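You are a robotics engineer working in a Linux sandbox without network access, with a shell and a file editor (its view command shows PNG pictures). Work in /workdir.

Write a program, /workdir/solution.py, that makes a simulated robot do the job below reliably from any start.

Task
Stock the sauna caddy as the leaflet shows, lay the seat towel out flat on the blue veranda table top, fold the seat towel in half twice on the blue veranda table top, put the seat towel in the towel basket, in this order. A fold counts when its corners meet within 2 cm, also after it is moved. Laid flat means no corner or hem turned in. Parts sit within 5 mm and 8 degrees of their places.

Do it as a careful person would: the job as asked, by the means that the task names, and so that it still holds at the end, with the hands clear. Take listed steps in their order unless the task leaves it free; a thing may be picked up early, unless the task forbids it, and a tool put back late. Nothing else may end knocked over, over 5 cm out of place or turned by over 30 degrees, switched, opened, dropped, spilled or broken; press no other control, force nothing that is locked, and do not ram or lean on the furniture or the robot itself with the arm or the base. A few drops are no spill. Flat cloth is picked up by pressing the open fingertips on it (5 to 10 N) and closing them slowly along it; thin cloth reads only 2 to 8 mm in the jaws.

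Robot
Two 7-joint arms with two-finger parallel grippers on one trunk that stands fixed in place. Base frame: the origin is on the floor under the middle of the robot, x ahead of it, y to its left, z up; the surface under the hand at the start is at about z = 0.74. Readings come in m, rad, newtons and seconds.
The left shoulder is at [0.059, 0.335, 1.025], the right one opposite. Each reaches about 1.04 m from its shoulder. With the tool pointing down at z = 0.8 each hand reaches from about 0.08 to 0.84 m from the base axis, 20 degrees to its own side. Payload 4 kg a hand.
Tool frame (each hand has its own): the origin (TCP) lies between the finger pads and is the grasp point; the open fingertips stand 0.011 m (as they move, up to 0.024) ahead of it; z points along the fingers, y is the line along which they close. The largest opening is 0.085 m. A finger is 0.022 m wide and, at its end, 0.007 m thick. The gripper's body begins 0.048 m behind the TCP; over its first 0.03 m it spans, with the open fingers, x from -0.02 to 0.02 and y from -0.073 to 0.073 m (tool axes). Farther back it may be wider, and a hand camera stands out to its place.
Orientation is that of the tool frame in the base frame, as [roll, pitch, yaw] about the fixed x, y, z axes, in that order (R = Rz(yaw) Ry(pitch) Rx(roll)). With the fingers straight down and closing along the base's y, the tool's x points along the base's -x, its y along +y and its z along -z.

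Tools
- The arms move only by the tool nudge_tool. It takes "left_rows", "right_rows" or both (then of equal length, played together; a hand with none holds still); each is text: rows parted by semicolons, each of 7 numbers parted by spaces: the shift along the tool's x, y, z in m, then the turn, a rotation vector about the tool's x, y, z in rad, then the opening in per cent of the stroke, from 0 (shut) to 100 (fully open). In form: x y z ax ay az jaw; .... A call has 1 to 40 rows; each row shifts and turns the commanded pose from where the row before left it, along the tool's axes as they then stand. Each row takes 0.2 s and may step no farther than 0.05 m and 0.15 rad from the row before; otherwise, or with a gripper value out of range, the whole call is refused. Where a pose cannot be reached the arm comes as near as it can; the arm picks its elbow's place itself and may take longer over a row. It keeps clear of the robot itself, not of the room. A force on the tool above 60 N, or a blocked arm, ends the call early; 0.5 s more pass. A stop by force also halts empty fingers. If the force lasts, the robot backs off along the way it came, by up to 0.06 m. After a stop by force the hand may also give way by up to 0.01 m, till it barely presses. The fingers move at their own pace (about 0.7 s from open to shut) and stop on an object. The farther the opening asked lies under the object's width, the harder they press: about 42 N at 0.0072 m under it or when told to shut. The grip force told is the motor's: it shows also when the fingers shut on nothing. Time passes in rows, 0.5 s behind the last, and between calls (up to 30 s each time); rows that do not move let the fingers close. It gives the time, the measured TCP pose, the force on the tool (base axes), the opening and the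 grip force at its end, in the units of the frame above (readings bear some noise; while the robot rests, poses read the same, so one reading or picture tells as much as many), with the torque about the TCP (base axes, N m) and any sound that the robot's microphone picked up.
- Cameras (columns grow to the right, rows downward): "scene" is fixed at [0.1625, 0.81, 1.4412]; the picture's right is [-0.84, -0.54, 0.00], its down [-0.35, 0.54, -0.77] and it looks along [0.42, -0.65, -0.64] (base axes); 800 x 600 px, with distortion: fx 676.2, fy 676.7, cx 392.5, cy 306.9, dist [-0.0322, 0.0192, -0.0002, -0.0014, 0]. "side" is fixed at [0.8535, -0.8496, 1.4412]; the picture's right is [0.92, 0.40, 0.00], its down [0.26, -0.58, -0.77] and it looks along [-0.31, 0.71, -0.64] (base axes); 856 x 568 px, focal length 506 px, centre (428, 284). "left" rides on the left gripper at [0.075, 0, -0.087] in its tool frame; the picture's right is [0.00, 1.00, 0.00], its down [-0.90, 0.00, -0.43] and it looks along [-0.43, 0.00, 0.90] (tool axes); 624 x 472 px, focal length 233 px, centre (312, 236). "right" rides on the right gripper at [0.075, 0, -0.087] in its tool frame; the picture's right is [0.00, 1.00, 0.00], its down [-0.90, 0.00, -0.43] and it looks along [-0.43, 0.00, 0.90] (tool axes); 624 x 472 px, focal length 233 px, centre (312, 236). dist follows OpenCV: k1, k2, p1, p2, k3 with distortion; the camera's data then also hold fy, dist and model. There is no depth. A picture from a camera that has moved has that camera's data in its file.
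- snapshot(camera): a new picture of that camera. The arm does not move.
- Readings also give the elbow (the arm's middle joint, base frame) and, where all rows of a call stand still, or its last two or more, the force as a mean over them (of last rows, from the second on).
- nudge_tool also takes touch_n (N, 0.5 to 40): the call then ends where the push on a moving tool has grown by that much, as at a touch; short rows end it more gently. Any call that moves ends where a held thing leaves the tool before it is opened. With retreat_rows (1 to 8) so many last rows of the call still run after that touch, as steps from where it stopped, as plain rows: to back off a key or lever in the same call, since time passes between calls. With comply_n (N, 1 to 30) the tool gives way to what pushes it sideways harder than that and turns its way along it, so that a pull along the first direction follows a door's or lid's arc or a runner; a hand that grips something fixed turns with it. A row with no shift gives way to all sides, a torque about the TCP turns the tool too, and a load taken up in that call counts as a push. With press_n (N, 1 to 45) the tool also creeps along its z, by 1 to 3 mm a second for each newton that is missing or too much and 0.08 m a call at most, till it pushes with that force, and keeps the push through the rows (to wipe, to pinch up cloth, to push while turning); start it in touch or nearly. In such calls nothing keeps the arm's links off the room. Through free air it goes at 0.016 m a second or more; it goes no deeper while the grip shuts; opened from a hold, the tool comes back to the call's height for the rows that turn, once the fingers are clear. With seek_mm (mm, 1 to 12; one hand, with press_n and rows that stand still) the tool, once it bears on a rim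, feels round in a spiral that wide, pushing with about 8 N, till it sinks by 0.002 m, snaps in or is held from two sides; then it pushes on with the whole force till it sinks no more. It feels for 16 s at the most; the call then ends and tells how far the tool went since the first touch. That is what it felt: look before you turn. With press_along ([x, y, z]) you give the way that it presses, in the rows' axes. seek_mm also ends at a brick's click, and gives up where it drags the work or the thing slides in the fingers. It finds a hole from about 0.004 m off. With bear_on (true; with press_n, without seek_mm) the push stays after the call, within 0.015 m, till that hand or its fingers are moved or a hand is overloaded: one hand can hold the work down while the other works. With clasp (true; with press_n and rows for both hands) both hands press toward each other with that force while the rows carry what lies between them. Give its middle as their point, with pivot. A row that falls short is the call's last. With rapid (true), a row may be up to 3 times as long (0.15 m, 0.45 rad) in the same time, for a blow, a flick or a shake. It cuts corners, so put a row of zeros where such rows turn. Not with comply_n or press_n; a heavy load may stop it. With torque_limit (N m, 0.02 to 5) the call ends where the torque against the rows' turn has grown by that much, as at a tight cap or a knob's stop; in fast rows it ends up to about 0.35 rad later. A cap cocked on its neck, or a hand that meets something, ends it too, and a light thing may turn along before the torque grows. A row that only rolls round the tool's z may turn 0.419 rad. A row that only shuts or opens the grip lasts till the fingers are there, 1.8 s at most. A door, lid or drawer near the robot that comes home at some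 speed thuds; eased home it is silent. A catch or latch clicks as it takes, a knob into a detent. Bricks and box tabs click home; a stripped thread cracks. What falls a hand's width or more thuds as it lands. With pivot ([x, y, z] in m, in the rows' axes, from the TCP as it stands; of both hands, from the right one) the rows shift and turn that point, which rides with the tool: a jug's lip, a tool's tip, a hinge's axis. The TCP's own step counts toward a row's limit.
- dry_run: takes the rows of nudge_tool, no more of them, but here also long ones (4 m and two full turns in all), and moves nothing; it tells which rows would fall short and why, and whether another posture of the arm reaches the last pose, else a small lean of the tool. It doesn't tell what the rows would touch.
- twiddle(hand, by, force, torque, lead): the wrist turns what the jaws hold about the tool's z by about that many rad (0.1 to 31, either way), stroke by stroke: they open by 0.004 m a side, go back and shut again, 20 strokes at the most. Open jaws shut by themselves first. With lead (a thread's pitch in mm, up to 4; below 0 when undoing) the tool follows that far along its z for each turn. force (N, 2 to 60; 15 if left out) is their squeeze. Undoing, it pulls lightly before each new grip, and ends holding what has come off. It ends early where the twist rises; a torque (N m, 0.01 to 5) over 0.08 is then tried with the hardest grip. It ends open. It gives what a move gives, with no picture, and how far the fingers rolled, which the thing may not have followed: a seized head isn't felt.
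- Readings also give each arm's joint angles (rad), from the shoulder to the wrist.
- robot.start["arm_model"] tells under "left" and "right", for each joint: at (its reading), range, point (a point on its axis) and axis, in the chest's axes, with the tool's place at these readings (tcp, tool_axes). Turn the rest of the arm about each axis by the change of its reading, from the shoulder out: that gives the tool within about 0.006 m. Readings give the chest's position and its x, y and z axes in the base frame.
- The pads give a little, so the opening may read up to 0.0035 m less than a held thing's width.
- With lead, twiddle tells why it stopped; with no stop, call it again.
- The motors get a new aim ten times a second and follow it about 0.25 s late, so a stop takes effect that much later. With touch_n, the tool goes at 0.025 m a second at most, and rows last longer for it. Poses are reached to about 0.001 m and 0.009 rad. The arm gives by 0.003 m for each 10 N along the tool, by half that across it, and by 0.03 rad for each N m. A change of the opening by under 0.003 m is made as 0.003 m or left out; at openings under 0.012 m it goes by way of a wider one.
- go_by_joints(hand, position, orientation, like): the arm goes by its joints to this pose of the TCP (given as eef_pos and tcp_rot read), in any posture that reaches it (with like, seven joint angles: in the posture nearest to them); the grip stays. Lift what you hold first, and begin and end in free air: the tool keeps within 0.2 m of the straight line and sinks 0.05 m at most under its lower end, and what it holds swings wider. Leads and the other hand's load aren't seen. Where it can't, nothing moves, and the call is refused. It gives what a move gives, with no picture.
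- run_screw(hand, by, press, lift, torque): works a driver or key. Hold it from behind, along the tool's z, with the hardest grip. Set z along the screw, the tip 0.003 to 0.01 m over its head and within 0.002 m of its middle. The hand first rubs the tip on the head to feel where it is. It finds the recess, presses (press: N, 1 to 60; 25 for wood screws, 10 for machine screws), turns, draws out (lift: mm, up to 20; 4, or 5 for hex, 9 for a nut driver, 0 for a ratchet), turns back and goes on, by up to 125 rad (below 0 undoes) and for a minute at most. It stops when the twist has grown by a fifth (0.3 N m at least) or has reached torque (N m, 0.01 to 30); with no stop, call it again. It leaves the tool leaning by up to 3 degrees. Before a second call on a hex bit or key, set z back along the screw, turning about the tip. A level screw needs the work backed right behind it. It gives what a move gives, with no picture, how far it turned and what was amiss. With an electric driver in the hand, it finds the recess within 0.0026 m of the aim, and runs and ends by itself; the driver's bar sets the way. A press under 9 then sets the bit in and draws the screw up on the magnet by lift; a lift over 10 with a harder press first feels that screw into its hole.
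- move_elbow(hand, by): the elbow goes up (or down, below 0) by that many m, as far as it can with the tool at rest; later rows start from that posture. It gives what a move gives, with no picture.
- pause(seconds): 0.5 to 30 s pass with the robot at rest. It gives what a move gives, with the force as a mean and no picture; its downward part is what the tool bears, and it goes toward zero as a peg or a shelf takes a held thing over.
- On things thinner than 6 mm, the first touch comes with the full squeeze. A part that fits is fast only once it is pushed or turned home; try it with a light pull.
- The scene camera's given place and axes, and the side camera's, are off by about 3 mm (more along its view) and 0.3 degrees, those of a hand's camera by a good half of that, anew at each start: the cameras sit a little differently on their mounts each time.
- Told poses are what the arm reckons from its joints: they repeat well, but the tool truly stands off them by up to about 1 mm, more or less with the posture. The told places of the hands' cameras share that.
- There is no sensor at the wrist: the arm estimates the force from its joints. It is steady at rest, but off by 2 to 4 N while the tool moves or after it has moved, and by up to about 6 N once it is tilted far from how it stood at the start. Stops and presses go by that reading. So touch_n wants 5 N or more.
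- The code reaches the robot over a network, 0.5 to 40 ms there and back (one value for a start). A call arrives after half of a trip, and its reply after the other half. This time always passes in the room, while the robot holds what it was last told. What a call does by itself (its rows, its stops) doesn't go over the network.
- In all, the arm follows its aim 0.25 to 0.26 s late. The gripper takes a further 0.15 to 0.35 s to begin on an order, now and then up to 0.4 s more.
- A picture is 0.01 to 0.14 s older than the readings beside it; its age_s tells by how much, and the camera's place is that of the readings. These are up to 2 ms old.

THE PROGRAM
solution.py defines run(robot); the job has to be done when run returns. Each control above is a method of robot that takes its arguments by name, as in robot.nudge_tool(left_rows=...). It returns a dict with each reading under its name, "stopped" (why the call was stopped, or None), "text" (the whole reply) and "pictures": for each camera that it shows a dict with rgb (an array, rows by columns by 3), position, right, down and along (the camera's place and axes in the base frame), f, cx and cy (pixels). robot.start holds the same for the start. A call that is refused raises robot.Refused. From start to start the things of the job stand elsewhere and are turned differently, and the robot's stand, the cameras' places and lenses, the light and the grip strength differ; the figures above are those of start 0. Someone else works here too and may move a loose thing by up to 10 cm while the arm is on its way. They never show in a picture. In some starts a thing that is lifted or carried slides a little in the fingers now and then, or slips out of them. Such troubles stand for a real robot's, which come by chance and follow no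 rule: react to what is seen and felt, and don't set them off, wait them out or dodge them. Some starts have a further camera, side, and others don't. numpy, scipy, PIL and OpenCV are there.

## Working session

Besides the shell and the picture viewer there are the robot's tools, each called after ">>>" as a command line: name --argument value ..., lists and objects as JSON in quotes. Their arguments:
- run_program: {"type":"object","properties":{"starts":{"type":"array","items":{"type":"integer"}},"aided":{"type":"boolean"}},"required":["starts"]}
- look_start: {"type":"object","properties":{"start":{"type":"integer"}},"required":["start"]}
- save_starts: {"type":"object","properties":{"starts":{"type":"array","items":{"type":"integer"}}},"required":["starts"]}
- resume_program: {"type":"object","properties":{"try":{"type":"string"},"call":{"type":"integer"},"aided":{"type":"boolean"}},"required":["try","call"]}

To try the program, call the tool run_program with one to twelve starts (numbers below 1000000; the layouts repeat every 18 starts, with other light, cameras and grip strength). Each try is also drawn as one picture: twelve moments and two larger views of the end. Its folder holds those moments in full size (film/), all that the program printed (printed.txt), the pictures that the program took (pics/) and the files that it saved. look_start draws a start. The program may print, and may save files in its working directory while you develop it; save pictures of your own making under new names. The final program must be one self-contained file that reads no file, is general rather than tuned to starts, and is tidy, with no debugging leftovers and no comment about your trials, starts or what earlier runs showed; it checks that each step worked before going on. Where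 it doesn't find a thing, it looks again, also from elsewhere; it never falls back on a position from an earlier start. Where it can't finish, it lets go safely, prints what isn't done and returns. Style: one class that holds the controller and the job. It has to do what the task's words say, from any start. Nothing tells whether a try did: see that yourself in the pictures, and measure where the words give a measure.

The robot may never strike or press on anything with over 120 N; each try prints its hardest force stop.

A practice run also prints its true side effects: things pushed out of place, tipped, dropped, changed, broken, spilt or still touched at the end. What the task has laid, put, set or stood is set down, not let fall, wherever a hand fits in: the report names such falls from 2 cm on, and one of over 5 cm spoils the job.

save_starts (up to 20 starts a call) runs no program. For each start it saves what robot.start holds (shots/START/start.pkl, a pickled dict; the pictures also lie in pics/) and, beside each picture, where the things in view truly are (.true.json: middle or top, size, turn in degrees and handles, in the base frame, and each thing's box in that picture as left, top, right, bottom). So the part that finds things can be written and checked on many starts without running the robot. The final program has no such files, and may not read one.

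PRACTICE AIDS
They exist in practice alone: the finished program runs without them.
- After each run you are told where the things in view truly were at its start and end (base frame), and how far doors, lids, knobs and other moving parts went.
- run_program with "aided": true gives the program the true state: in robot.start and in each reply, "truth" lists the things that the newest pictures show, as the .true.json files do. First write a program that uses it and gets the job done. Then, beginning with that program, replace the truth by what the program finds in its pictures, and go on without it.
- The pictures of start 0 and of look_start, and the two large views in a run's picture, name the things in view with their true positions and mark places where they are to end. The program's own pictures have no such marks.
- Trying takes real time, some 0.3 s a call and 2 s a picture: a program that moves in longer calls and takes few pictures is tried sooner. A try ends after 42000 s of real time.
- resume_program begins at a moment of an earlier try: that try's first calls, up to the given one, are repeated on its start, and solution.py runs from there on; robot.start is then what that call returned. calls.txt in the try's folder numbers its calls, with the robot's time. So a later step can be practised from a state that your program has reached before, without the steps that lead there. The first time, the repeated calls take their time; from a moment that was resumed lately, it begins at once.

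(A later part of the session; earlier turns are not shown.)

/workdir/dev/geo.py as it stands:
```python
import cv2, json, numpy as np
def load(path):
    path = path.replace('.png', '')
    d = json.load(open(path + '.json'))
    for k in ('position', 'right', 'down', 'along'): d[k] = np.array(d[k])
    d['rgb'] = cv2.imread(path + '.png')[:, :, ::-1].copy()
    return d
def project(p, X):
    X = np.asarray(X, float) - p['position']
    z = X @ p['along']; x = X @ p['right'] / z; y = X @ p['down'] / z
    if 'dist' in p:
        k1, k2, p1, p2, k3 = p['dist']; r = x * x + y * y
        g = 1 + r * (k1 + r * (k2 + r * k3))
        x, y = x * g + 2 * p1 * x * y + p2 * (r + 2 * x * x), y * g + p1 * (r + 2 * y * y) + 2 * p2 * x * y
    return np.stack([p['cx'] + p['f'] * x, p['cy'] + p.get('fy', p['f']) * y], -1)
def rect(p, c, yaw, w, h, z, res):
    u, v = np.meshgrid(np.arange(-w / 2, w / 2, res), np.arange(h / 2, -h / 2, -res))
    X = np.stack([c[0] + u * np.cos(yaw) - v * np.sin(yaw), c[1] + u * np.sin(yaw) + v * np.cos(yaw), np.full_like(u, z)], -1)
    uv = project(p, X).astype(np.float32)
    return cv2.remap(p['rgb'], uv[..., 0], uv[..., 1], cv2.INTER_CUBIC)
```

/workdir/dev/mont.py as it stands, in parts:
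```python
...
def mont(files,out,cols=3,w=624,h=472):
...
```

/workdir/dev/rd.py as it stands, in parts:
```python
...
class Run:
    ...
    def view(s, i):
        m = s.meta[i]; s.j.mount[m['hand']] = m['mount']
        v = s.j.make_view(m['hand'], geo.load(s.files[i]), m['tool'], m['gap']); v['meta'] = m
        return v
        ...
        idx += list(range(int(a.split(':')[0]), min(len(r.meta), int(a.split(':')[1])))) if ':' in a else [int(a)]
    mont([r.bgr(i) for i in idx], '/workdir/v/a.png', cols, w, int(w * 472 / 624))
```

```bash
cd /workdir; for s in 92 105 93; do echo "=== $s"; awk '/AT flat/{p=1} p' runs/141_start$s/log.txt | grep -v "level\|T round\|HOME\|!!\|STOP\| AT " | sed 's/^\[\([0-9]*\) v\([0-9]*\) t[0-9]* r[0-9]*\]/\1 v\2/; s/\.0\([],]\)/\1/g; s/, /,/g' | cut -c1-150 | head -${N:-64}; done
```

```text
=== 92
340 v74 STEP fold 1
340 v74 seen [[608,-194],[626,233],[299,238],[277,-190]]
348 v74 C pulled [[546,244,5],[533,-175,27],[220,-187,0],[215,237,0]] 0.768
351 v76 scooped [0.0014,0.0022] None
352 v76 C scooped [[545,244,5],[533,-175,27],[233,-184,29],[238,221,40]] 0.781
354 v78 aim [[544,-177],[540,250],[213,238],[213,-190]] [0.244  0.0239 0.02   1.5708 0.3683 0.32   0.     0.    ]
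358 v80 C over [[544,243,5],[532,-174,27],[472,-181,76],[479,247,81]] 0.833
358 v80 slip [[5,-9],[-3,-9]] spare [  0.5 -10.5] free [142. 145.]
362 v82 C over [[543,243,5],[532,-174,27],[466,-194,70],[483,240,81]] 0.832
362 v82 slip [[-1,1],[1,1]] spare [-2.5 -2.5] free [141. 132.]
363 v82 lean 1.0 [0.0014,0.0022] [ 0.5176  0.028   0.0114  1.5405  0.3868 -0.55    0.3     0.    ]
364 v82 C down [[543,243,5],[537,-177,25],[502,-181,25],[530,242,20]] 0.771
369 v84 C let right [[543,243,4],[545,-181,18],[533,-182,20],[530,242,20]] 0.771
372 v84 C let left [[543,244,3],[545,-181,18],[533,-182,20],[539,241,4]] 0.761
380 v87 C half [[543,244,3],[545,-181,18],[533,-182,20],[539,241,4]] 0.761
380 v87 == half [ 5. 12.]
380 v87 sheet [ 5.  2. 13.  2.] stray 5.0 area 1.043
380 v87 STEP turn -0.03560000000000007
391 v88 sheet [10.  5.  8.  1.] stray 5.9 area 1.045
392 v88 C half [[235,43,3],[661,41,17],[663,27,18],[238,39,5]] 0.759
392 v88 == half [ 5. 14.]
392 v88 STEP fold 2
392 v88 seen [[237,-117],[667,-117],[667,48],[237,48]]
400 v88 C pulled [[209,43,-1],[638,47,17],[639,33,19],[212,39,4]] 0.76
403 v90 scooped [0.0029,0.0029] None
404 v90 C scooped [[237,42,32],[638,47,17],[639,33,19],[238,36,34]] 0.777
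406 v92 aim [[211,-117],[641,-117],[641,48],[211,48]] [ 0.244  -0.0342  0.02    1.5708  0.123   0.32    0.      0.    ]
410 v94 C over [[558,46,109],[638,47,17],[639,33,19],[558,41,111]] 0.859
410 v94 slip [[6,-8],[11,-8]] spare [ 14.5 -20. ] free [184. 184.]
414 v96 C over [[572,40,114],[638,47,17],[639,33,19],[572,35,116]] 0.859
414 v96 slip [[0,0],[1,0]] spare [8. 4.] free [197. 163.]
415 v96 lean 0.5 [0.0029,0.0029] [ 0.618  -0.0407  0.0138  1.3981  0.1292 -0.275   0.225   0.    ]
416 v96 C down [[636,37,28],[645,51,1],[642,35,14],[636,32,29]] 0.776
421 v98 C let right [[636,38,28],[645,52,1],[642,36,14],[636,33,29]] 0.772
424 v98 C let left [[647,36,11],[645,52,5],[647,36,10],[652,30,10]] 0.771
432 v101 C quarter [[647,36,11],[645,52,5],[647,36,10],[652,30,10]] 0.771
432 v101 == quarter 23
432 v101 sheet [ 8. 15.  1.  6.] stray 8.1 area 1.103
432 v101 STEP stow
435 v102 basket now [ 1. -2. -1.] 0.88
443 v103 C moved [[273,-75,11],[276,-92,4],[273,-76,9],[268,-70,9]] 0.771
443 v103 == moved 23
443 v103 sheet [ 4.  4.  5. 14.] stray 12.9 area 1.086
443 v103 seen [[275,-92],[490,-86],[485,79],[270,73]]
451 v103 C pulled [[206,-74,8],[208,-91,2],[204,-75,7],[201,-69,7]] 0.765
454 v105 scooped [0.005,0.005] None
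455 v105 C scooped [[233,-62,52],[235,-87,38],[234,-71,42],[232,-61,52]] 0.793
459 v107 C hung [[631,-472,281],[626,-498,268],[628,-481,273],[630,-471,282]] 1.023
463 v109 C down [[433,-459,54],[434,-484,37],[434,-468,44],[432,-458,54]] 0.795
468 v111 C let left [[433,-459,54],[434,-484,37],[434,-468,43],[432,-458,53]] 0.795
471 v111 C let right [[406,-463,14],[410,-485,8],[406,-468,12],[403,-461,12]] 0.766
478 v114 C stowed [[406,-463,14],[410,-485,8],[406,-468,12],[403,-461,12]] 0.766
478 v114 == stowed 25
478 v114 sheet [ 4.  1.  0. 13.] stray 8.4 area 1.066
478 v114 inside [[-108,-90],[118,98]]
479 v114 DONE 5
=== 105
343 v74 STEP fold 1
343 v74 seen [[719,-223],[731,209],[394,218],[388,-214]]
351 v74 C pulled [[364,214,0],[364,-215,8],[694,-222,5],[697,207,14]] 0.755
354 v76 scooped [0.0017,0.0019] None
355 v76 C scooped [[388,207,38],[385,-206,40],[692,-222,6],[697,207,15]] 0.781
357 v78 aim [[694,-218],[700,214],[363,218],[363,-214]] [0.394  0.0019 0.02   1.5708 0.3721 0.32   0.     0.    ]
361 v80 C over [[638,218,91],[633,-224,93],[692,-222,5],[698,207,14]] 0.836
361 v80 slip [[2,-6],[-3,-6]] spare [-2.5 -8.5] free [147. 145.]
365 v82 C over [[637,214,90],[621,-228,89],[692,-223,4],[698,206,14]] 0.834
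365 v82 slip [[0,-1],[0,-1]] spare [-3.5 -8.5] free [143. 134.]
369 v84 C over [[632,213,87],[614,-229,83],[692,-223,5],[697,206,14]] 0.831
369 v84 slip [[0,-0],[0,-0]] spare [-2.5 -8.5] free [137. 123.]
370 v84 lean 1.0 [0.0017,0.0019] [ 0.6619 -0.0082  0.0114  1.5197  0.3907 -0.55    0.3     0.    ]
371 v84 C down [[679,212,27],[659,-232,28],[693,-223,6],[696,208,9]] 0.775
376 v86 C let right [[680,213,28],[690,-217,7],[695,-222,4],[697,207,9]] 0.774
379 v86 C let left [[697,211,2],[690,-217,7],[695,-222,4],[699,208,1]] 0.755
387 v89 C half [[697,211,2],[690,-217,7],[695,-222,4],[699,208,1]] 0.755
387 v89 == half [4. 8.]
387 v89 sheet [ 7.  2.  6. -0.] stray 4.6 area 1.038
387 v89 STEP turn -0.12560000000000013
398 v90 sheet [8. 3. 8. 1.] stray 4.6 area 1.049
399 v90 C half [[387,-47,2],[815,-50,6],[820,-46,4],[390,-44,1]] 0.754
399 v90 == half [4. 7.]
399 v90 STEP fold 2
399 v90 seen [[394,-208],[824,-204],[822,-39],[392,-43]]
407 v90 C pulled [[356,-47,2],[787,-52,6],[792,-47,4],[359,-45,1]] 0.754
410 v92 scooped [0.0036,0.0108] None
411 v92 C scooped [[385,-55,50],[784,-52,6],[789,-47,4],[388,-56,40]] 0.791
413 v94 aim [[361,-208],[791,-208],[791,-43],[361,-43]] [ 0.394  -0.1259  0.02    1.5708  0.123   0.32    0.      0.    ]
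417 v96 C over [[706,-47,126],[783,-52,6],[788,-47,4],[706,-50,115]] 0.867
417 v96 slip [[-3,-1],[0,-1]] spare [ -7. -10.] free [184. 184.]
421 v98 C over [[699,-48,121],[783,-52,6],[788,-47,4],[698,-51,110]] 0.862
421 v98 slip [[0,-1],[0,-1]] spare [-2.  -2.5] free [174. 171.]
422 v98 lean 0.75 [0.0036,0.0108] [ 0.7498 -0.1268  0.0138  1.5735  0.1292 -0.4125  0.2625  0.    ]
423 v98 C down [[749,-42,44],[783,-52,6],[788,-47,5],[749,-48,34]] 0.788
428 v100 C let right [[752,-34,42],[783,-51,7],[788,-46,5],[752,-39,32]] 0.786
431 v100 C let left [[762,-48,44],[783,-50,6],[788,-46,4],[762,-40,30]] 0.785
442 v103 C quarter [[762,-48,44],[783,-50,6],[788,-46,4],[762,-40,30]] 0.785
442 v103 == quarter 47
442 v103 sheet [2. 5. 8. 5.] stray 13.9 area 1.065
442 v103 STEP stow
445 v104 basket now [ 1. -2.  1.] 0.88
453 v105 C moved [[452,-80,31],[435,-74,6],[431,-78,5],[449,-85,25]] 0.772
453 v105 == moved 33
453 v105 sheet [2. 8. 6. 6.] stray 14.8 area 1.064
453 v105 seen [[437,-82],[652,-84],[653,81],[438,83]]
461 v105 C pulled [[373,-80,30],[356,-74,0],[355,-77,-9],[373,-84,28]] 0.771
464 v107 scooped [0.0067,0.0055] None
465 v107 C scooped [[373,-70,66],[382,-66,45],[390,-76,19],[381,-81,56]] 0.808
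469 v109 C hung [[693,-479,300],[694,-478,278],[693,-491,252],[696,-492,289]] 1.041
473 v111 C down [[491,-461,65],[502,-459,46],[510,-470,20],[499,-474,56]] 0.807
478 v113 C let left [[491,-461,65],[502,-459,46],[510,-470,20],[499,-474,57]] 0.808
481 v113 C let right [[495,-460,61],[476,-460,21],[474,-461,5],[490,-478,51]] 0.802
488 v116 C stowed [[459,-465,17],[474,-461,20],[473,-462,5],[472,-479,18]] 0.78
488 v116 == stowed 21
488 v116 sheet [ 17.   8. -35.  22.] stray 18.1 area 1.033
488 v116 inside [[-125,-92],[99,99]]
489 v116 DONE 5
=== 93
257 v61 STEP fold 1
257 v61 seen [[647,-90],[664,336],[331,342],[318,-90]]
265 v61 C pulled [[595,305,3],[597,-121,0],[262,-129,0],[264,295,-4]] 0.748
268 v63 scooped [0.0019,0.0019] None
269 v63 C scooped [[595,305,2],[597,-121,0],[286,-122,32],[290,288,41]] 0.782
271 v65 aim [[591,-121],[594,305],[261,300],[261,-131]] [0.292  0.0845 0.02   1.5708 0.3714 0.32   0.     0.    ]
275 v67 C over [[599,305,2],[592,-120,0],[531,-127,84],[531,311,77]] 0.841
275 v67 slip [[5,-2],[1,-2]] spare [-0.  -2.5] free [146. 144.]
276 v67 lean 1.0 [0.0016,0.0019] [ 0.5776  0.0892  0.0114  1.5519  0.39   -0.55    0.3     0.    ]
277 v67 C down [[599,305,2],[592,-120,1],[581,-130,21],[586,309,15]] 0.775
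282 v69 C let right [[601,307,2],[594,-118,0],[594,-121,3],[587,309,15]] 0.775
285 v69 C let left [[601,307,2],[594,-118,0],[594,-121,3],[594,306,13]] 0.754
294 v72 C half [[601,307,2],[594,-118,0],[594,-121,3],[594,306,13]] 0.754
294 v72 == half [ 4. 13.]
294 v72 sheet [ 3. -0.  8.  3.] stray 4.7 area 1.034
294 v72 STEP turn 0.0
305 v73 sheet [ 9.  4.  1. -0.] stray 4.6 area 1.032
306 v73 C half [[287,84,2],[712,82,0],[715,83,3],[288,76,14]] 0.755
306 v73 == half [ 4. 14.]
306 v73 STEP fold 2
306 v73 seen [[288,-79],[718,-79],[718,86],[288,86]]
314 v73 C pulled [[258,82,4],[688,82,0],[690,82,3],[259,75,14]] 0.755
317 v75 scooped [0.0024,0.0024] None
318 v75 C scooped [[284,80,37],[687,82,0],[690,83,3],[289,70,27]] 0.78
320 v77 aim [[259,-79],[689,-79],[689,86],[259,86]] [0.292  0.0033 0.02   1.5708 0.123  0.32   0.     0.    ]
324 v79 C over [[606,86,113],[687,82,0],[690,83,3],[607,74,103]] 0.858
324 v79 slip [[3,-3],[4,-3]] spare [-2. -1.] free [184. 184.]
325 v79 lean 1.0 [0.0029,0.0024] [ 0.6647  0.001   0.0138  1.5769  0.1292 -0.55    0.3    -0.    ]
326 v79 C down [[669,83,31],[690,80,0],[692,81,3],[667,70,24]] 0.78
331 v81 C let right [[670,86,31],[690,80,0],[693,81,3],[667,73,23]] 0.779
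334 v81 C let left [[687,87,16],[690,81,0],[693,81,2],[684,77,3]] 0.757
341 v84 C quarter [[687,87,16],[690,81,0],[693,81,2],[684,77,3]] 0.757
341 v84 == quarter 17
341 v84 sheet [4. 9. 2. 4.] stray 2.7 area 1.071
341 v84 STEP stow
344 v85 basket now [ 1.  1. -1.] 0.88
352 v86 C moved [[326,-84,16],[322,-78,0],[320,-79,2],[329,-75,3]] 0.757
352 v86 == moved 17
352 v86 sheet [4. 5. 4. 9.] stray 7.9 area 1.074
352 v86 seen [[323,-84],[537,-78],[533,87],[318,81]]
360 v86 C pulled [[258,-85,12],[257,-78,-7],[255,-78,-7],[263,-74,0]] 0.754
363 v88 scooped [0.0036,0.0032] None
364 v88 C scooped [[313,-103,0],[284,-77,36],[284,-77,37],[285,-80,37]] 0.785
372 v90 C pulled [[298,-99,0],[252,-73,-7],[252,-73,-5],[253,-74,-4]] 0.767
375 v92 scooped [0.004,0.0032] None
376 v92 C scooped [[316,-101,4],[285,-70,35],[285,-71,37],[284,-67,42]] 0.783
384 v94 C pulled [[308,-101,0],[255,-71,-7],[255,-72,-5],[255,-71,-4]] 0.764
387 v96 scooped [0.004,0.0032] None
388 v96 C scooped [[319,-100,0],[284,-69,38],[284,-69,39],[285,-67,41]] 0.782
396 v99 sheet [-240. -161. -234. -140.] stray 18.4 area 0.246
396 v99 hems None []
399 v99 touch left [0.295 0.084 0.762 0.765 0.    0.    0.04 ] 0.0029
400 v99 shut [(0.0029,[0.4,-0.4,9.6])]
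401 v99 eased [0.0019]
407 v101 T kite open 0.26 top 0.917 [[0.507,0.378,0.753],[0.463,0.054,0.742],[0.464,0.101,0.741],[0.523,0.397,0.762]]
407 v101 corners [[[0.468,0.057],[0.471,0.882]]]
409 v101 touch right [ 0.477  0.074  0.762 -0.49   0.     0.     0.04 ] 0.0031
410 v101 shut [(0,[-0.1,0.9,4.1])]
411 v101 eased [0]
416 v102 touch right [ 0.484  0.087  0.762 -0.49   0.     0.     0.04 ] 0.0043
417 v102 shut [(0.0016,[-0.9,0.1,5.3])]
418 v102 eased [0.0016]
422 v103 span 0.37885755666473775
430 v104 sheet [  34. -186.  -32.  -27.] stray 38.9 area 0.634
```

```bash
cd /workdir; for s in 90 95 98 106 107 93; do echo "=== $s $(tail -1 runs/141_start$s/log.txt)"; awk '/AT flat/{p=1} p' runs/141_start$s/log.txt | grep "C flat\|C pulled\|scooped\|slip\|C half\|C quarter\|C down\|C stowed\|C moved\|lean" | sed 's/^\[\([0-9]*\) v\([0-9]*\) t[0-9]* r[0-9]*\]/\1/; s/\.0\([],]\)/\1/g; s/, /,/g; s/\(lean.*\]\) \[.*/\1/' | cut -c1-110 | tail -21; done
```

```text
=== 90 [543 v131 t1012 r2001] DONE 5
415 scooped [0.0015,0.0021] None
416 C scooped [[388,211,36],[384,-194,40],[697,-216,0],[697,213,7]] 0.781
422 slip [[-0,-2],[10,-2]] spare [-5.  -1.5] free [146. 145.]
423 lean 1.0 [0.0015,0.0021]
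424 C down [[685,219,27],[693,-219,31],[714,-218,0],[696,209,9]] 0.778
441 C half [[697,216,3],[715,-209,5],[715,-217,0],[697,211,1]] 0.753
453 C half [[387,20,4],[813,16,6],[821,15,0],[391,19,2]] 0.753
461 C pulled [[357,15,3],[788,27,6],[796,27,0],[362,15,0]] 0.753
464 scooped [0.0025,0.0025] None
465 C scooped [[387,13,37],[787,27,6],[795,27,0],[388,14,32]] 0.778
471 slip [[4,7],[9,7]] spare [5. 8.] free [184. 184.]
475 slip [[0,-1],[-1,-1]] spare [-5. -4.] free [192. 195.]
476 lean 1.0 [0.0025,0.0025]
477 C down [[775,26,29],[791,27,4],[797,26,0],[774,25,25]] 0.78
496 C quarter [[807,28,1],[791,28,4],[797,26,0],[797,31,7]] 0.764
507 C moved [[420,-85,1],[436,-85,3],[429,-83,0],[430,-87,7]] 0.764
515 C pulled [[350,-84,6],[367,-84,6],[360,-82,0],[360,-86,10]] 0.764
518 scooped [0.004,0.0072] None
519 C scooped [[381,-80,37],[389,-80,32],[388,-79,33],[386,-81,46]] 0.79
527 C down [[516,-496,38],[525,-497,32],[524,-496,33],[521,-497,48]] 0.792
542 C stowed [[492,-503,13],[497,-498,9],[492,-496,5],[499,-503,15]] 0.766
=== 95 [509 v122 t919 r1966] DONE 5
385 scooped [0.0016,0.0019] None
386 C scooped [[647,-179,0],[643,256,0],[336,245,42],[335,-171,39]] 0.783
392 slip [[0,-2],[-0,-2]] spare [-5.5 -7.5] free [145. 146.]
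396 slip [[0,-0],[0,-0]] spare [-4.5 -7.5] free [137. 136.]
397 lean 1.0 [0.0016,0.0019]
398 C down [[649,-180,0],[645,254,0],[625,257,20],[629,-189,28]] 0.777
414 C half [[651,-175,0],[644,256,0],[640,256,1],[652,-168,1]] 0.751
426 C half [[768,-16,0],[334,-12,0],[334,-16,1],[760,-14,1]] 0.751
434 C pulled [[742,-11,0],[307,-12,-4],[305,-17,-2],[735,-10,1]] 0.751
437 scooped [0.0024,0.0024] None
438 C scooped [[742,-11,0],[334,-16,39],[334,-21,44],[734,-10,1]] 0.785
444 slip [[4,-1],[4,-1]] spare [-1.  -6.5] free [184. 184.]
445 lean 1.0 [0.0029,0.0024]
446 C down [[749,-20,0],[716,-8,29],[717,-12,36],[741,-19,1]] 0.782
462 C quarter [[751,-17,0],[743,-10,9],[749,-16,14],[744,-15,1]] 0.758
473 C moved [[371,-81,0],[380,-88,10],[374,-82,14],[378,-83,1]] 0.755
481 C pulled [[306,-80,-9],[312,-88,10],[306,-81,14],[310,-82,1]] 0.755
484 scooped [0.004,0.0048] None
485 C scooped [[338,-76,24],[333,-76,51],[331,-69,55],[332,-71,48]] 0.796
493 C down [[413,-430,25],[406,-430,52],[403,-424,57],[405,-425,49]] 0.798
508 C stowed [[372,-432,5],[381,-438,18],[375,-434,20],[377,-435,7]] 0.761
=== 98 [485 v122 t889 r1883] DONE 5
355 C scooped [[597,-183,2],[588,242,18],[286,241,42],[286,-171,38]] 0.783
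361 slip [[2,-1],[4,-1]] spare [-4.5 -6.5] free [146. 146.]
362 lean 1.0 [0.002,0.002]
363 C down [[601,-183,0],[591,244,14],[585,252,20],[588,-190,22]] 0.772
380 C half [[602,-182,0],[594,245,11],[595,251,13],[602,-181,2]] 0.754
392 C half [[719,14,0],[291,16,10],[286,16,12],[717,14,2]] 0.754
400 C pulled [[695,11,0],[264,16,11],[260,17,13],[693,11,2]] 0.754
403 scooped [0.0029,0.0116] None
404 C scooped [[694,11,0],[284,16,37],[284,15,42],[692,11,2]] 0.794
410 slip [[4,-7],[-1,-7]] spare [ -3.5 -10. ] free [184. 184.]
414 slip [[0,0],[-0,0]] spare [ -2.  -11.5] free [178. 171.]
418 slip [[0,-1],[0,-1]] spare [ 5. -9.] free [173. 157.]
419 lean 0.75 [0.0029,0.0029]
420 C down [[695,11,0],[660,20,30],[662,21,34],[692,11,2]] 0.784
436 C quarter [[695,11,0],[682,15,7],[688,16,8],[693,11,2]] 0.758
447 C moved [[316,-79,0],[330,-83,5],[323,-84,4],[318,-78,2]] 0.757
455 C pulled [[252,-78,-3],[266,-85,8],[259,-84,8],[254,-78,-1]] 0.756
458 scooped [0.0043,0.0043] None
459 C scooped [[283,-74,37],[286,-80,38],[285,-83,37],[284,-75,36]] 0.779
467 C down [[371,-473,37],[372,-479,37],[371,-482,36],[372,-474,36]] 0.778
484 C stowed [[345,-467,5],[356,-479,11],[350,-477,10],[347,-467,7]] 0.764
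=== 106 [489 v121 t888 r1892] DONE 5
367 C pulled [[542,230,7],[545,-202,1],[213,-206,0],[215,222,-4]] 0.748
370 scooped [0.0019,0.0019] None
371 C scooped [[542,230,7],[544,-202,1],[241,-200,37],[237,214,42]] 0.783
377 slip [[1,-3],[-2,-3]] spare [-3.5 -6. ] free [145. 146.]
378 lean 1.0 [0.0019,0.0019]
379 C down [[542,231,6],[544,-202,1],[532,-209,16],[536,234,20]] 0.775
395 C half [[542,235,5],[548,-197,0],[550,-195,1],[539,233,14]] 0.755
407 C half [[236,43,5],[668,41,0],[667,43,1],[239,40,14]] 0.755
415 C pulled [[209,44,-2],[644,36,0],[643,38,1],[210,41,10]] 0.752
418 scooped [0.0024,0.0053] None
419 C scooped [[237,43,35],[638,33,0],[637,34,2],[235,39,42]] 0.787
425 slip [[-3,-10],[-6,-10]] spare [-2.  -5.5] free [184. 184.]
426 lean 0.0 [0.0024,0.0053]
427 C down [[609,36,32],[637,34,1],[635,35,4],[610,31,39]] 0.781
442 C quarter [[634,40,9],[637,37,0],[635,38,1],[644,35,0]] 0.764
453 C moved [[279,-81,8],[279,-79,0],[281,-81,1],[271,-77,0]] 0.764
461 C pulled [[210,-81,10],[209,-80,-1],[212,-81,0],[202,-77,-3]] 0.763
464 scooped [0.0067,0.0041] None
465 C scooped [[235,-75,44],[235,-79,35],[236,-80,34],[231,-78,46]] 0.79
473 C down [[390,-502,44],[391,-506,35],[392,-507,34],[386,-506,46]] 0.789
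488 C stowed [[367,-507,15],[367,-511,5],[368,-511,7],[360,-509,5]] 0.767
=== 107 [885 v197 t1724 r3583] DONE 5
755 C scooped [[598,308,0],[594,-120,8],[289,-125,32],[286,282,45]] 0.786
761 slip [[2,-4],[6,-4]] spare [-4.5 -3.5] free [146. 144.]
762 lean 0.0 [0.0122,0.0019]
763 C down [[603,306,0],[596,-120,9],[581,-134,22],[578,302,23]] 0.765
780 C half [[604,307,0],[597,-121,8],[598,-130,10],[602,303,13]] 0.755
792 C half [[285,117,0],[714,112,8],[722,113,10],[289,115,12]] 0.754
800 C pulled [[261,117,-1],[691,111,8],[699,111,10],[264,117,8]] 0.755
803 scooped [0.0023,0.0023] None
804 C scooped [[287,112,37],[689,111,8],[698,111,10],[288,113,38]] 0.779
810 slip [[9,-1],[5,-1]] spare [11. -1.] free [184. 184.]
814 slip [[-1,-0],[0,-0]] spare [  0. -12.] free [197. 185.]
818 slip [[0,1],[1,1]] spare [ -1.  -10.5] free [195. 171.]
819 lean 1.0 [0.0023,0.0023]
820 C down [[686,116,29],[697,111,0],[703,108,5],[687,117,29]] 0.776
837 C quarter [[703,119,3],[698,110,2],[705,107,2],[709,117,1]] 0.762
848 C moved [[324,-86,3],[329,-77,1],[322,-74,2],[319,-85,1]] 0.76
856 C pulled [[256,-86,4],[262,-78,2],[255,-75,3],[251,-85,1]] 0.76
859 scooped [0.0042,0.0046] None
860 C scooped [[286,-87,45],[287,-77,33],[286,-73,39],[282,-86,44]] 0.786
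868 C down [[427,-383,44],[427,-373,32],[424,-369,39],[423,-383,43]] 0.785
884 C stowed [[410,-389,9],[406,-378,7],[401,-375,8],[407,-389,5]] 0.763
=== 93 [638 v155 t1137 r2532] DONE 5
515 C pulled [[596,305,0],[598,-126,0],[261,-129,0],[265,297,-3]] 0.748
518 scooped [0.0019,0.0019] None
519 C scooped [[595,303,0],[597,-127,0],[283,-118,42],[290,290,40]] 0.783
525 slip [[1,-1],[-1,-1]] spare [-4.5 -3.5] free [146. 146.]
526 lean 1.0 [0.0016,0.0019]
527 C down [[596,304,0],[603,-127,0],[590,-131,31],[580,305,12]] 0.775
543 C half [[596,305,0],[604,-124,0],[606,-121,2],[590,304,11]] 0.752
555 C half [[286,83,0],[717,81,0],[714,83,2],[287,77,11]] 0.752
563 C pulled [[258,82,0],[692,77,0],[689,78,2],[259,76,11]] 0.753
566 scooped [0.0029,0.0032] None
567 C scooped [[284,84,36],[690,76,0],[686,78,2],[286,79,35]] 0.79
573 slip [[0,-7],[1,-7]] spare [-5. -2.] free [184. 184.]
574 lean 1.0 [0.0029,0.0032]
575 C down [[665,80,31],[690,77,0],[686,78,1],[665,76,29]] 0.787
591 C quarter [[686,87,8],[689,78,0],[686,79,1],[688,83,0]] 0.762
602 C moved [[329,-88,7],[325,-80,0],[329,-81,1],[327,-84,0]] 0.762
610 C pulled [[257,-87,6],[255,-79,-6],[258,-80,-1],[255,-83,-2]] 0.762
613 scooped [0.004,0.0103] None
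614 C scooped [[292,-93,36],[280,-77,27],[280,-80,29],[278,-84,33]] 0.796
622 C down [[398,-368,36],[387,-353,28],[386,-355,30],[384,-360,33]] 0.797
637 C stowed [[376,-371,8],[356,-357,5],[358,-357,8],[345,-359,5]] 0.78
```

```bash
cd /workdir; grep "scooped \[\|C stowed\|C quarter\|C down\|C hung\|C pulled" runs/141_start93/log.txt | tail -8 | cut -c1-40; cat dev/sp.py; cat dev/mont.py; cat > dev/mv.py <<'E'
"""crops of views of several runs: mv.py cols width run:view[:x0,y0,x1,y1] ..."""
from rd import *
ims = []; runs = {}
for a in sys.argv[3:]:
    p = a.split(':'); r = runs.setdefault(p[0], None) or Run(p[0].replace('s', '_start')); runs[p[0]] = r
    for i in map(int, p[1].split(',')):
        im = cv2.imread(r.files[i])
        if len(p) > 2:
            x0, y0, w = map(int, p[2].split(',')); im = im[y0:y0 + w * 3 // 4, x0:x0 + w]
        im = cv2.resize(im, (624, 468), interpolation=cv2.INTER_CUBIC); cv2.putText(im, f'{p[0]} v{i}', (4, 460), 0, 0.8, (0, 255, 255), 2); ims.append(im)
w = int(sys.argv[2]); mont(ims, '/workdir/v/a.png', int(sys.argv[1]), w, w * 3 // 4)
E
cd dev; python3 mv.py 4 400 141s105:91,92,93,94,99,100,101,102:120,100,384 141s105:103,105,116:170,80,284
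```

```text
[575 v137 t1031 r2290] C down [[665, 80,
[591 v142 t1052 r2328] C quarter [[686, 
[610 v144 t1100 r2399] C pulled [[257, -
[613 v146 t1105 r2422] scooped [0.004, 0
[614 v146 t1105 r2423] C scooped [[292, 
[618 v148 t1112 r2458] C hung [[589, -36
[622 v150 t1117 r2489] C down [[398, -36
[637 v155 t1135 r2531] C stowed [[376, -
"""outline errors against true spread"""
import sys, glob, re
rows = []
for d in sorted(sum((glob.glob(f'/workdir/runs/{a}_*') for a in sys.argv[2:]), [])):
    L = open(d + '/log.txt').read().split('\n')
    for i, l in enumerate(L):
        m = re.search(r'== (\w+) (.*)', l)
        if m and m[1] in sys.argv[1].split(','):
            sh = [x for x in L[i - 2:i + 3] if ' sheet ' in x]
            if sh: rows.append((m[1], max(map(float, re.findall(r'\d+', m[2]))), d[-11:-8] + d[-3:], m[2], sh[0].split('sheet ')[1], L[i - 1].split('] ', 1)[1].split(' ', 2)[2].replace(', ', ',') if m[1] != 'half' else ''))
for r in sorted(rows): print(*r[2:])
import sys,cv2,numpy as np,os
def mont(files,out,cols=3,w=624,h=472):
    ims=[]
    for f in files:
        im=cv2.imread(f) if isinstance(f,str) else f
        s=min(w/im.shape[1],h/im.shape[0])
        im=cv2.resize(im,None,fx=s,fy=s,interpolation=cv2.INTER_AREA if s<1 else cv2.INTER_CUBIC)
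        c=np.zeros((h,w,3),np.uint8); c[:min(h,im.shape[0]),:min(w,im.shape[1])]=im[:h,:w]
        if isinstance(f,str):
            cv2.putText(c,os.path.basename(f)[:-4],(4,14),0,0.5,(0,0,0),3);cv2.putText(c,os.path.basename(f)[:-4],(4,14),0,0.5,(0,255,255),1)
        ims.append(c)
    while len(ims)%cols: ims.append(np.zeros((h,w,3),np.uint8))
    cv2.imwrite(out,np.vstack([np.hstack(ims[i:i+cols]) for i in range(0,len(ims),cols)]))
if __name__=='__main__':
    out,cols,w=sys.argv[1],int(sys.argv[2]),int(sys.argv[3])
    mont(sys.argv[4:],out,cols,w,int(w*472/624))
```

View /workdir/v/a.png

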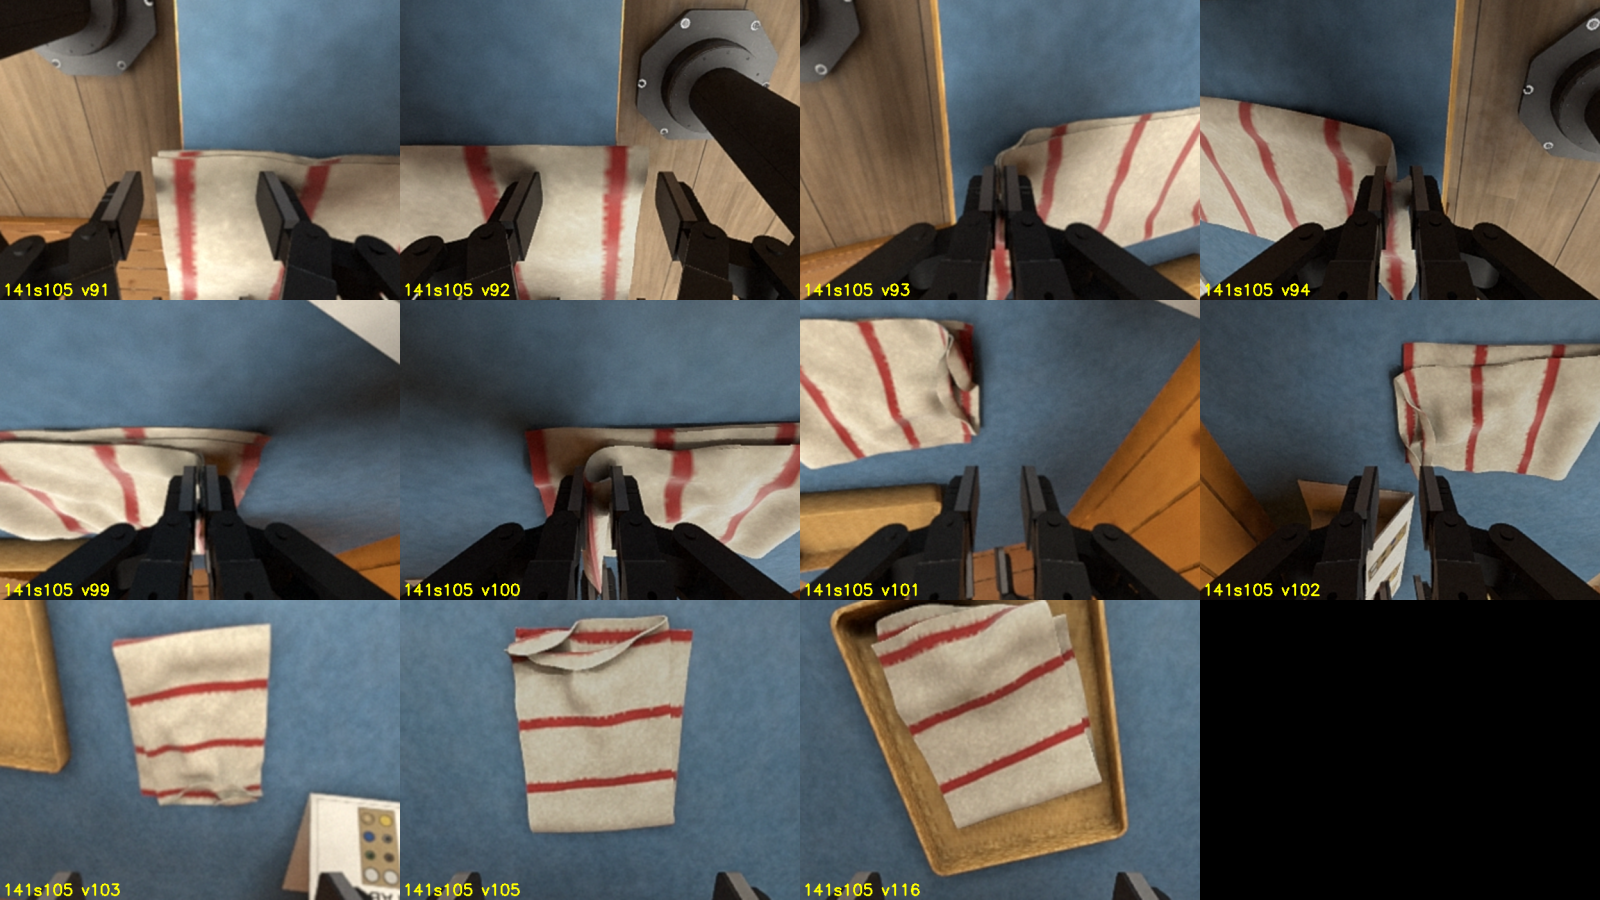

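```bash
cd /workdir/dev; python3 mv.py 4 400 141s92:93,94,95,96 141s92:74,101,103,114:150,40,340 141s93:145,146,147,148,151,152:120,100,384 141s93:155:170,80,284 141s93:89:120,100,384
```

```text
(no output)
```

View /workdir/v/a.png

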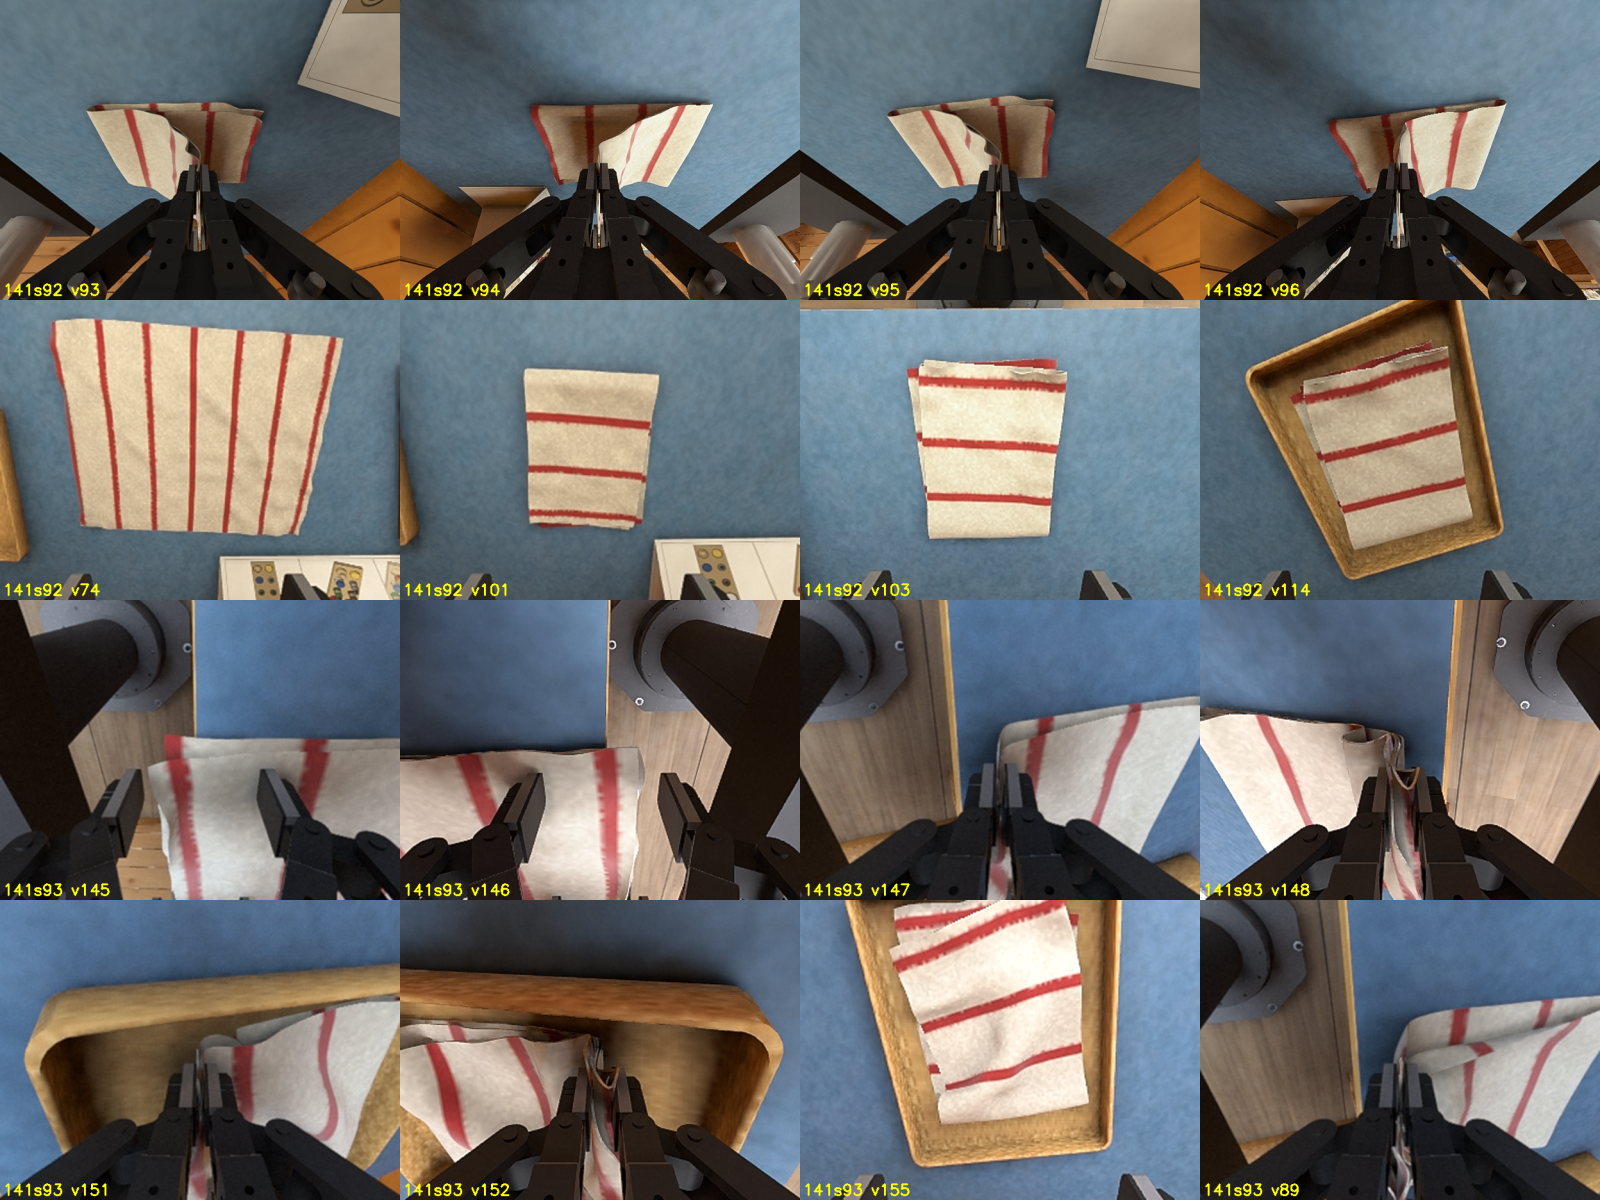

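```bash
cd /workdir/dev; python3 sp.py moved,stowed 13? 14? | cut -c1-150; echo; python3 sp.py half 141 | cut -c1-100 | tail -12
```

```text
141t93 11 [5. 6. 8. 7.] stray 7.8 area 1.086 [[329,-88,7],[325,-80,0],[329,-81,1],[327,-84,0]] 0.762
41_106 12 [11.  7.  7.  2.] stray 9.0 area 1.086 [[279,-81,8],[279,-79,0],[281,-81,1],[271,-77,0]] 0.764
41_107 12 [ 8.  5. -8. 10.] stray 4.8 area 1.062 [[324,-86,3],[329,-77,1],[322,-74,2],[319,-85,1]] 0.76
130t58 15 [-5.  3. 14.  4.] stray 16.1 area 1.05 [[335,-96,8],[341,-87,4],[336,-83,0],[340,-89,12]] 0.763
141t95 15 [1. 3. 1. 8.] stray 6.2 area 1.05 [[371,-81,0],[380,-88,10],[374,-82,14],[378,-83,1]] 0.755
141t98 15 [ 1.  2. -3.  7.] stray 7.9 area 1.042 [[316,-79,0],[330,-83,5],[323,-84,4],[318,-78,2]] 0.757
141t90 16 [9. 6. 7. 3.] stray 5.0 area 1.082 [[420,-85,1],[436,-85,3],[429,-83,0],[430,-87,7]] 0.764
141t93 17 [4. 5. 4. 9.] stray 7.9 area 1.074 [[326,-84,16],[322,-78,0],[320,-79,2],[329,-75,3]] 0.757
140t58 20 [15.  6.  3.  2.] stray 4.1 area 1.081 [[313,-82,4],[333,-84,3],[332,-81,0],[327,-80,9]] 0.761
141t92 23 [ 4.  4.  5. 14.] stray 12.9 area 1.086 [[273,-75,11],[276,-92,4],[273,-76,9],[268,-70,9]] 0.771
138t58 26 [13.  9.  8.  1.] stray 4.4 area 1.098 [[335,-83,9],[317,-74,4],[321,-82,0],[341,-78,15]] 0.761
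41_105 33 [2. 8. 6. 6.] stray 14.8 area 1.064 [[452,-80,31],[435,-74,6],[431,-78,5],[449,-85,25]] 0.772
130t58 12 [ 10.   5. -24.   0.] stray 13.5 area 0.989 [[345,-433,5],[355,-425,7],[352,-427,5],[351,-433,9]] 0.778
41_106 12 [12.  9.  6. -0.] stray 6.1 area 1.083 [[367,-507,15],[367,-511,5],[368,-511,7],[360,-509,5]] 0.767
141t90 14 [8. 9. 9. 8.] stray 6.8 area 1.108 [[492,-503,13],[497,-498,9],[492,-496,5],[499,-503,15]] 0.766
141t95 16 [1. 6. 2. 6.] stray 6.3 area 1.057 [[372,-432,5],[381,-438,18],[375,-434,20],[377,-435,7]] 0.761
41_107 16 [-2.  4.  4. 11.] stray 3.5 area 1.062 [[410,-389,9],[406,-378,7],[401,-375,8],[407,-389,5]] 0.763
141t98 17 [-1.  4.  0.  8.] stray 10.1 area 1.048 [[345,-467,5],[356,-479,11],[350,-477,10],[347,-467,7]] 0.764
140t58 19 [ 5.  6.  7. -0.] stray 4.6 area 1.067 [[364,-428,8],[372,-429,9],[371,-428,5],[371,-428,24]] 0.769
41_105 21 [ 17.   8. -35.  22.] stray 18.1 area 1.033 [[459,-465,17],[474,-461,20],[473,-462,5],[472,-479,18]] 0.78
141t92 25 [ 4.  1.  0. 13.] stray 8.4 area 1.066 [[406,-463,14],[410,-485,8],[406,-468,12],[403,-461,12]] 0.766
138t58 29 [14.  7. 13.  3.] stray 7.6 area 1.109 [[380,-434,14],[360,-418,12],[359,-421,5],[384,-432,15]] 0.761
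141t93 33 [7. 5. 2. 3.] stray 10.0 area 1.058 [[376,-371,8],[356,-357,5],[358,-357,8],[345,-359,5]] 0.78

141t90 [ 5. 10.] [7. 0. 5. 2.] stray 5.1 area 1.031 
41_106 [ 2. 10.] [12.  5.  4.  1.] stray 4.7 area 1.049 
41_106 [ 3. 10.] [11.  4.  5.  0.] stray 4.1 area 1.045 
141t92 [ 5. 12.] [ 5.  2. 13.  2.] stray 5.0 area 1.043 
141t93 [ 4. 13.] [ 3. -0.  8.  3.] stray 4.7 area 1.034 
141t93 [ 4. 13.] [10.  3.  3.  2.] stray 4.1 area 1.039 
141t93 [ 4. 13.] [11.  3.  3.  3.] stray 3.7 area 1.04 
41_107 [ 8. 13.] [ 7. -0.  7.  2.] stray 9.0 area 1.031 
141t92 [ 5. 14.] [10.  5.  8.  1.] stray 5.9 area 1.045 
141t93 [ 4. 14.] [ 9.  4.  1. -0.] stray 4.6 area 1.032 
41_107 [ 9. 14.] [ 9.  1. 13.  3.] stray 4.9 area 1.051 
41_107 [25. 46.] [28. -4.  7. 14.] stray 26.4 area 1.075 
```

```bash
cd /workdir/dev; for s in 90 95 98 106 107 92; do grep -A0 "scooped \[0" ../runs/141_start$s/log.txt | tail -1 | cut -c1-60; done; python3 mv.py 4 400 141s93:88,90,92,93:150,120,324 141s90:122,124:150,120,324 141s95:113,115:150,120,324 141s98:113,115:150,120,324 141s106:112,114:150,120,324
```

```text
[518 v122 t980 r1892] scooped [0.004, 0.0072] None
[484 v113 t887 r1864] scooped [0.004, 0.0048] None
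[458 v113 t851 r1755] scooped [0.0043, 0.0043] None
[464 v112 t856 r1771] scooped [0.0067, 0.0041] None
[859 v188 t1692 r3486] scooped [0.0042, 0.0046] None
[454 v105 t861 r1886] scooped [0.005, 0.005] None
```

View /workdir/v/a.png

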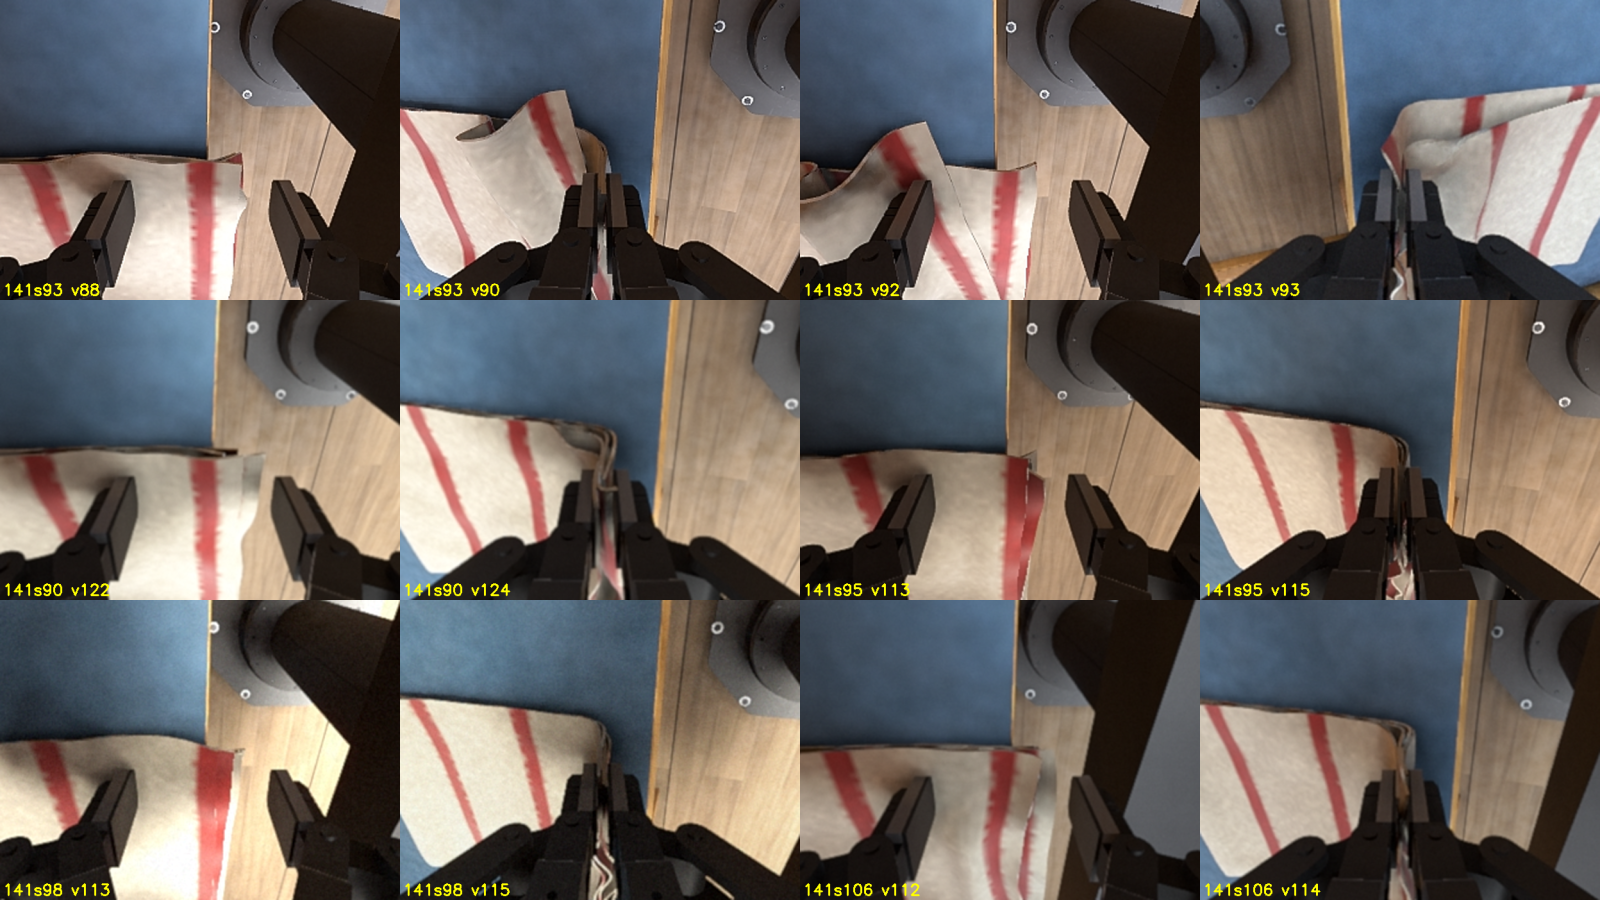

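```bash
cd /workdir; for s in 93 90 95 98 106 107 92 105; do echo "$s: $(awk '/STEP stow/{p=1} /STEP fold|hems/{p=0} p&&/level/{printf "%s %s, ", $6, $7}' runs/141_start$s/log.txt)"; done; awk '/STEP stow/{p=1} /STEP fold|hems/{p=0} p' runs/141_start93/log.txt | grep "STOP\|!!" | cut -c1-200; sed -n 353,366p runs/141_start93/calls.txt; sed -n 476,486p runs/141_start95/calls.txt | tr '\n' ';'; grep -h front runs/141_start93/log.txt
```

```text
93: right -0.0004, left -0.0068, right -0.0052, left -0.0071, right -0.0058, left -0.007, right -0.0052, right -0.0002, left -0.0072, right -0.0052, 
90: right -0.0001, left -0.0077, right -0.0047, 
95: right -0.0007, left -0.0067, right -0.0059, 
98: right -0.0002, left -0.0069, right -0.0054, 
106: right -0.0004, left -0.0069, right -0.0053, 
107: right -0.0003, left -0.0068, right -0.0056, 
92: right -0.0003, left -0.0059, right -0.0057, 
105: right -0.0002, left -0.0073, right -0.0054, 
353 618.2 s nudge_tool
354 626.3 s nudge_tool
355 628.6 s nudge_tool
356 629.9 s nudge_tool
357 631.9 s nudge_tool
358 633.9 s nudge_tool
359 635.9 s nudge_tool
360 635.9 s snapshot
361 635.9 s snapshot
362 636.0 s snapshot
363 641.4 s nudge_tool
364 641.4 s snapshot
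365 641.5 s snapshot
366 641.5 s snapshot
476 873.7 s nudge_tool;477 875.0 s nudge_tool;478 877.0 s nudge_tool;479 879.0 s nudge_tool;480 881.1 s nudge_tool;481 881.2 s snapshot;482 881.2 s snapshot;483 881.3 s snapshot;484 886.7 s nudge_tool;485 886.7 s snapshot;486 886.7 s snapshot;[145 v41 t212 r221] front 0.27400000000000013 basket [ 0.4653 -0.2767 -0.006 ] 0.87
```

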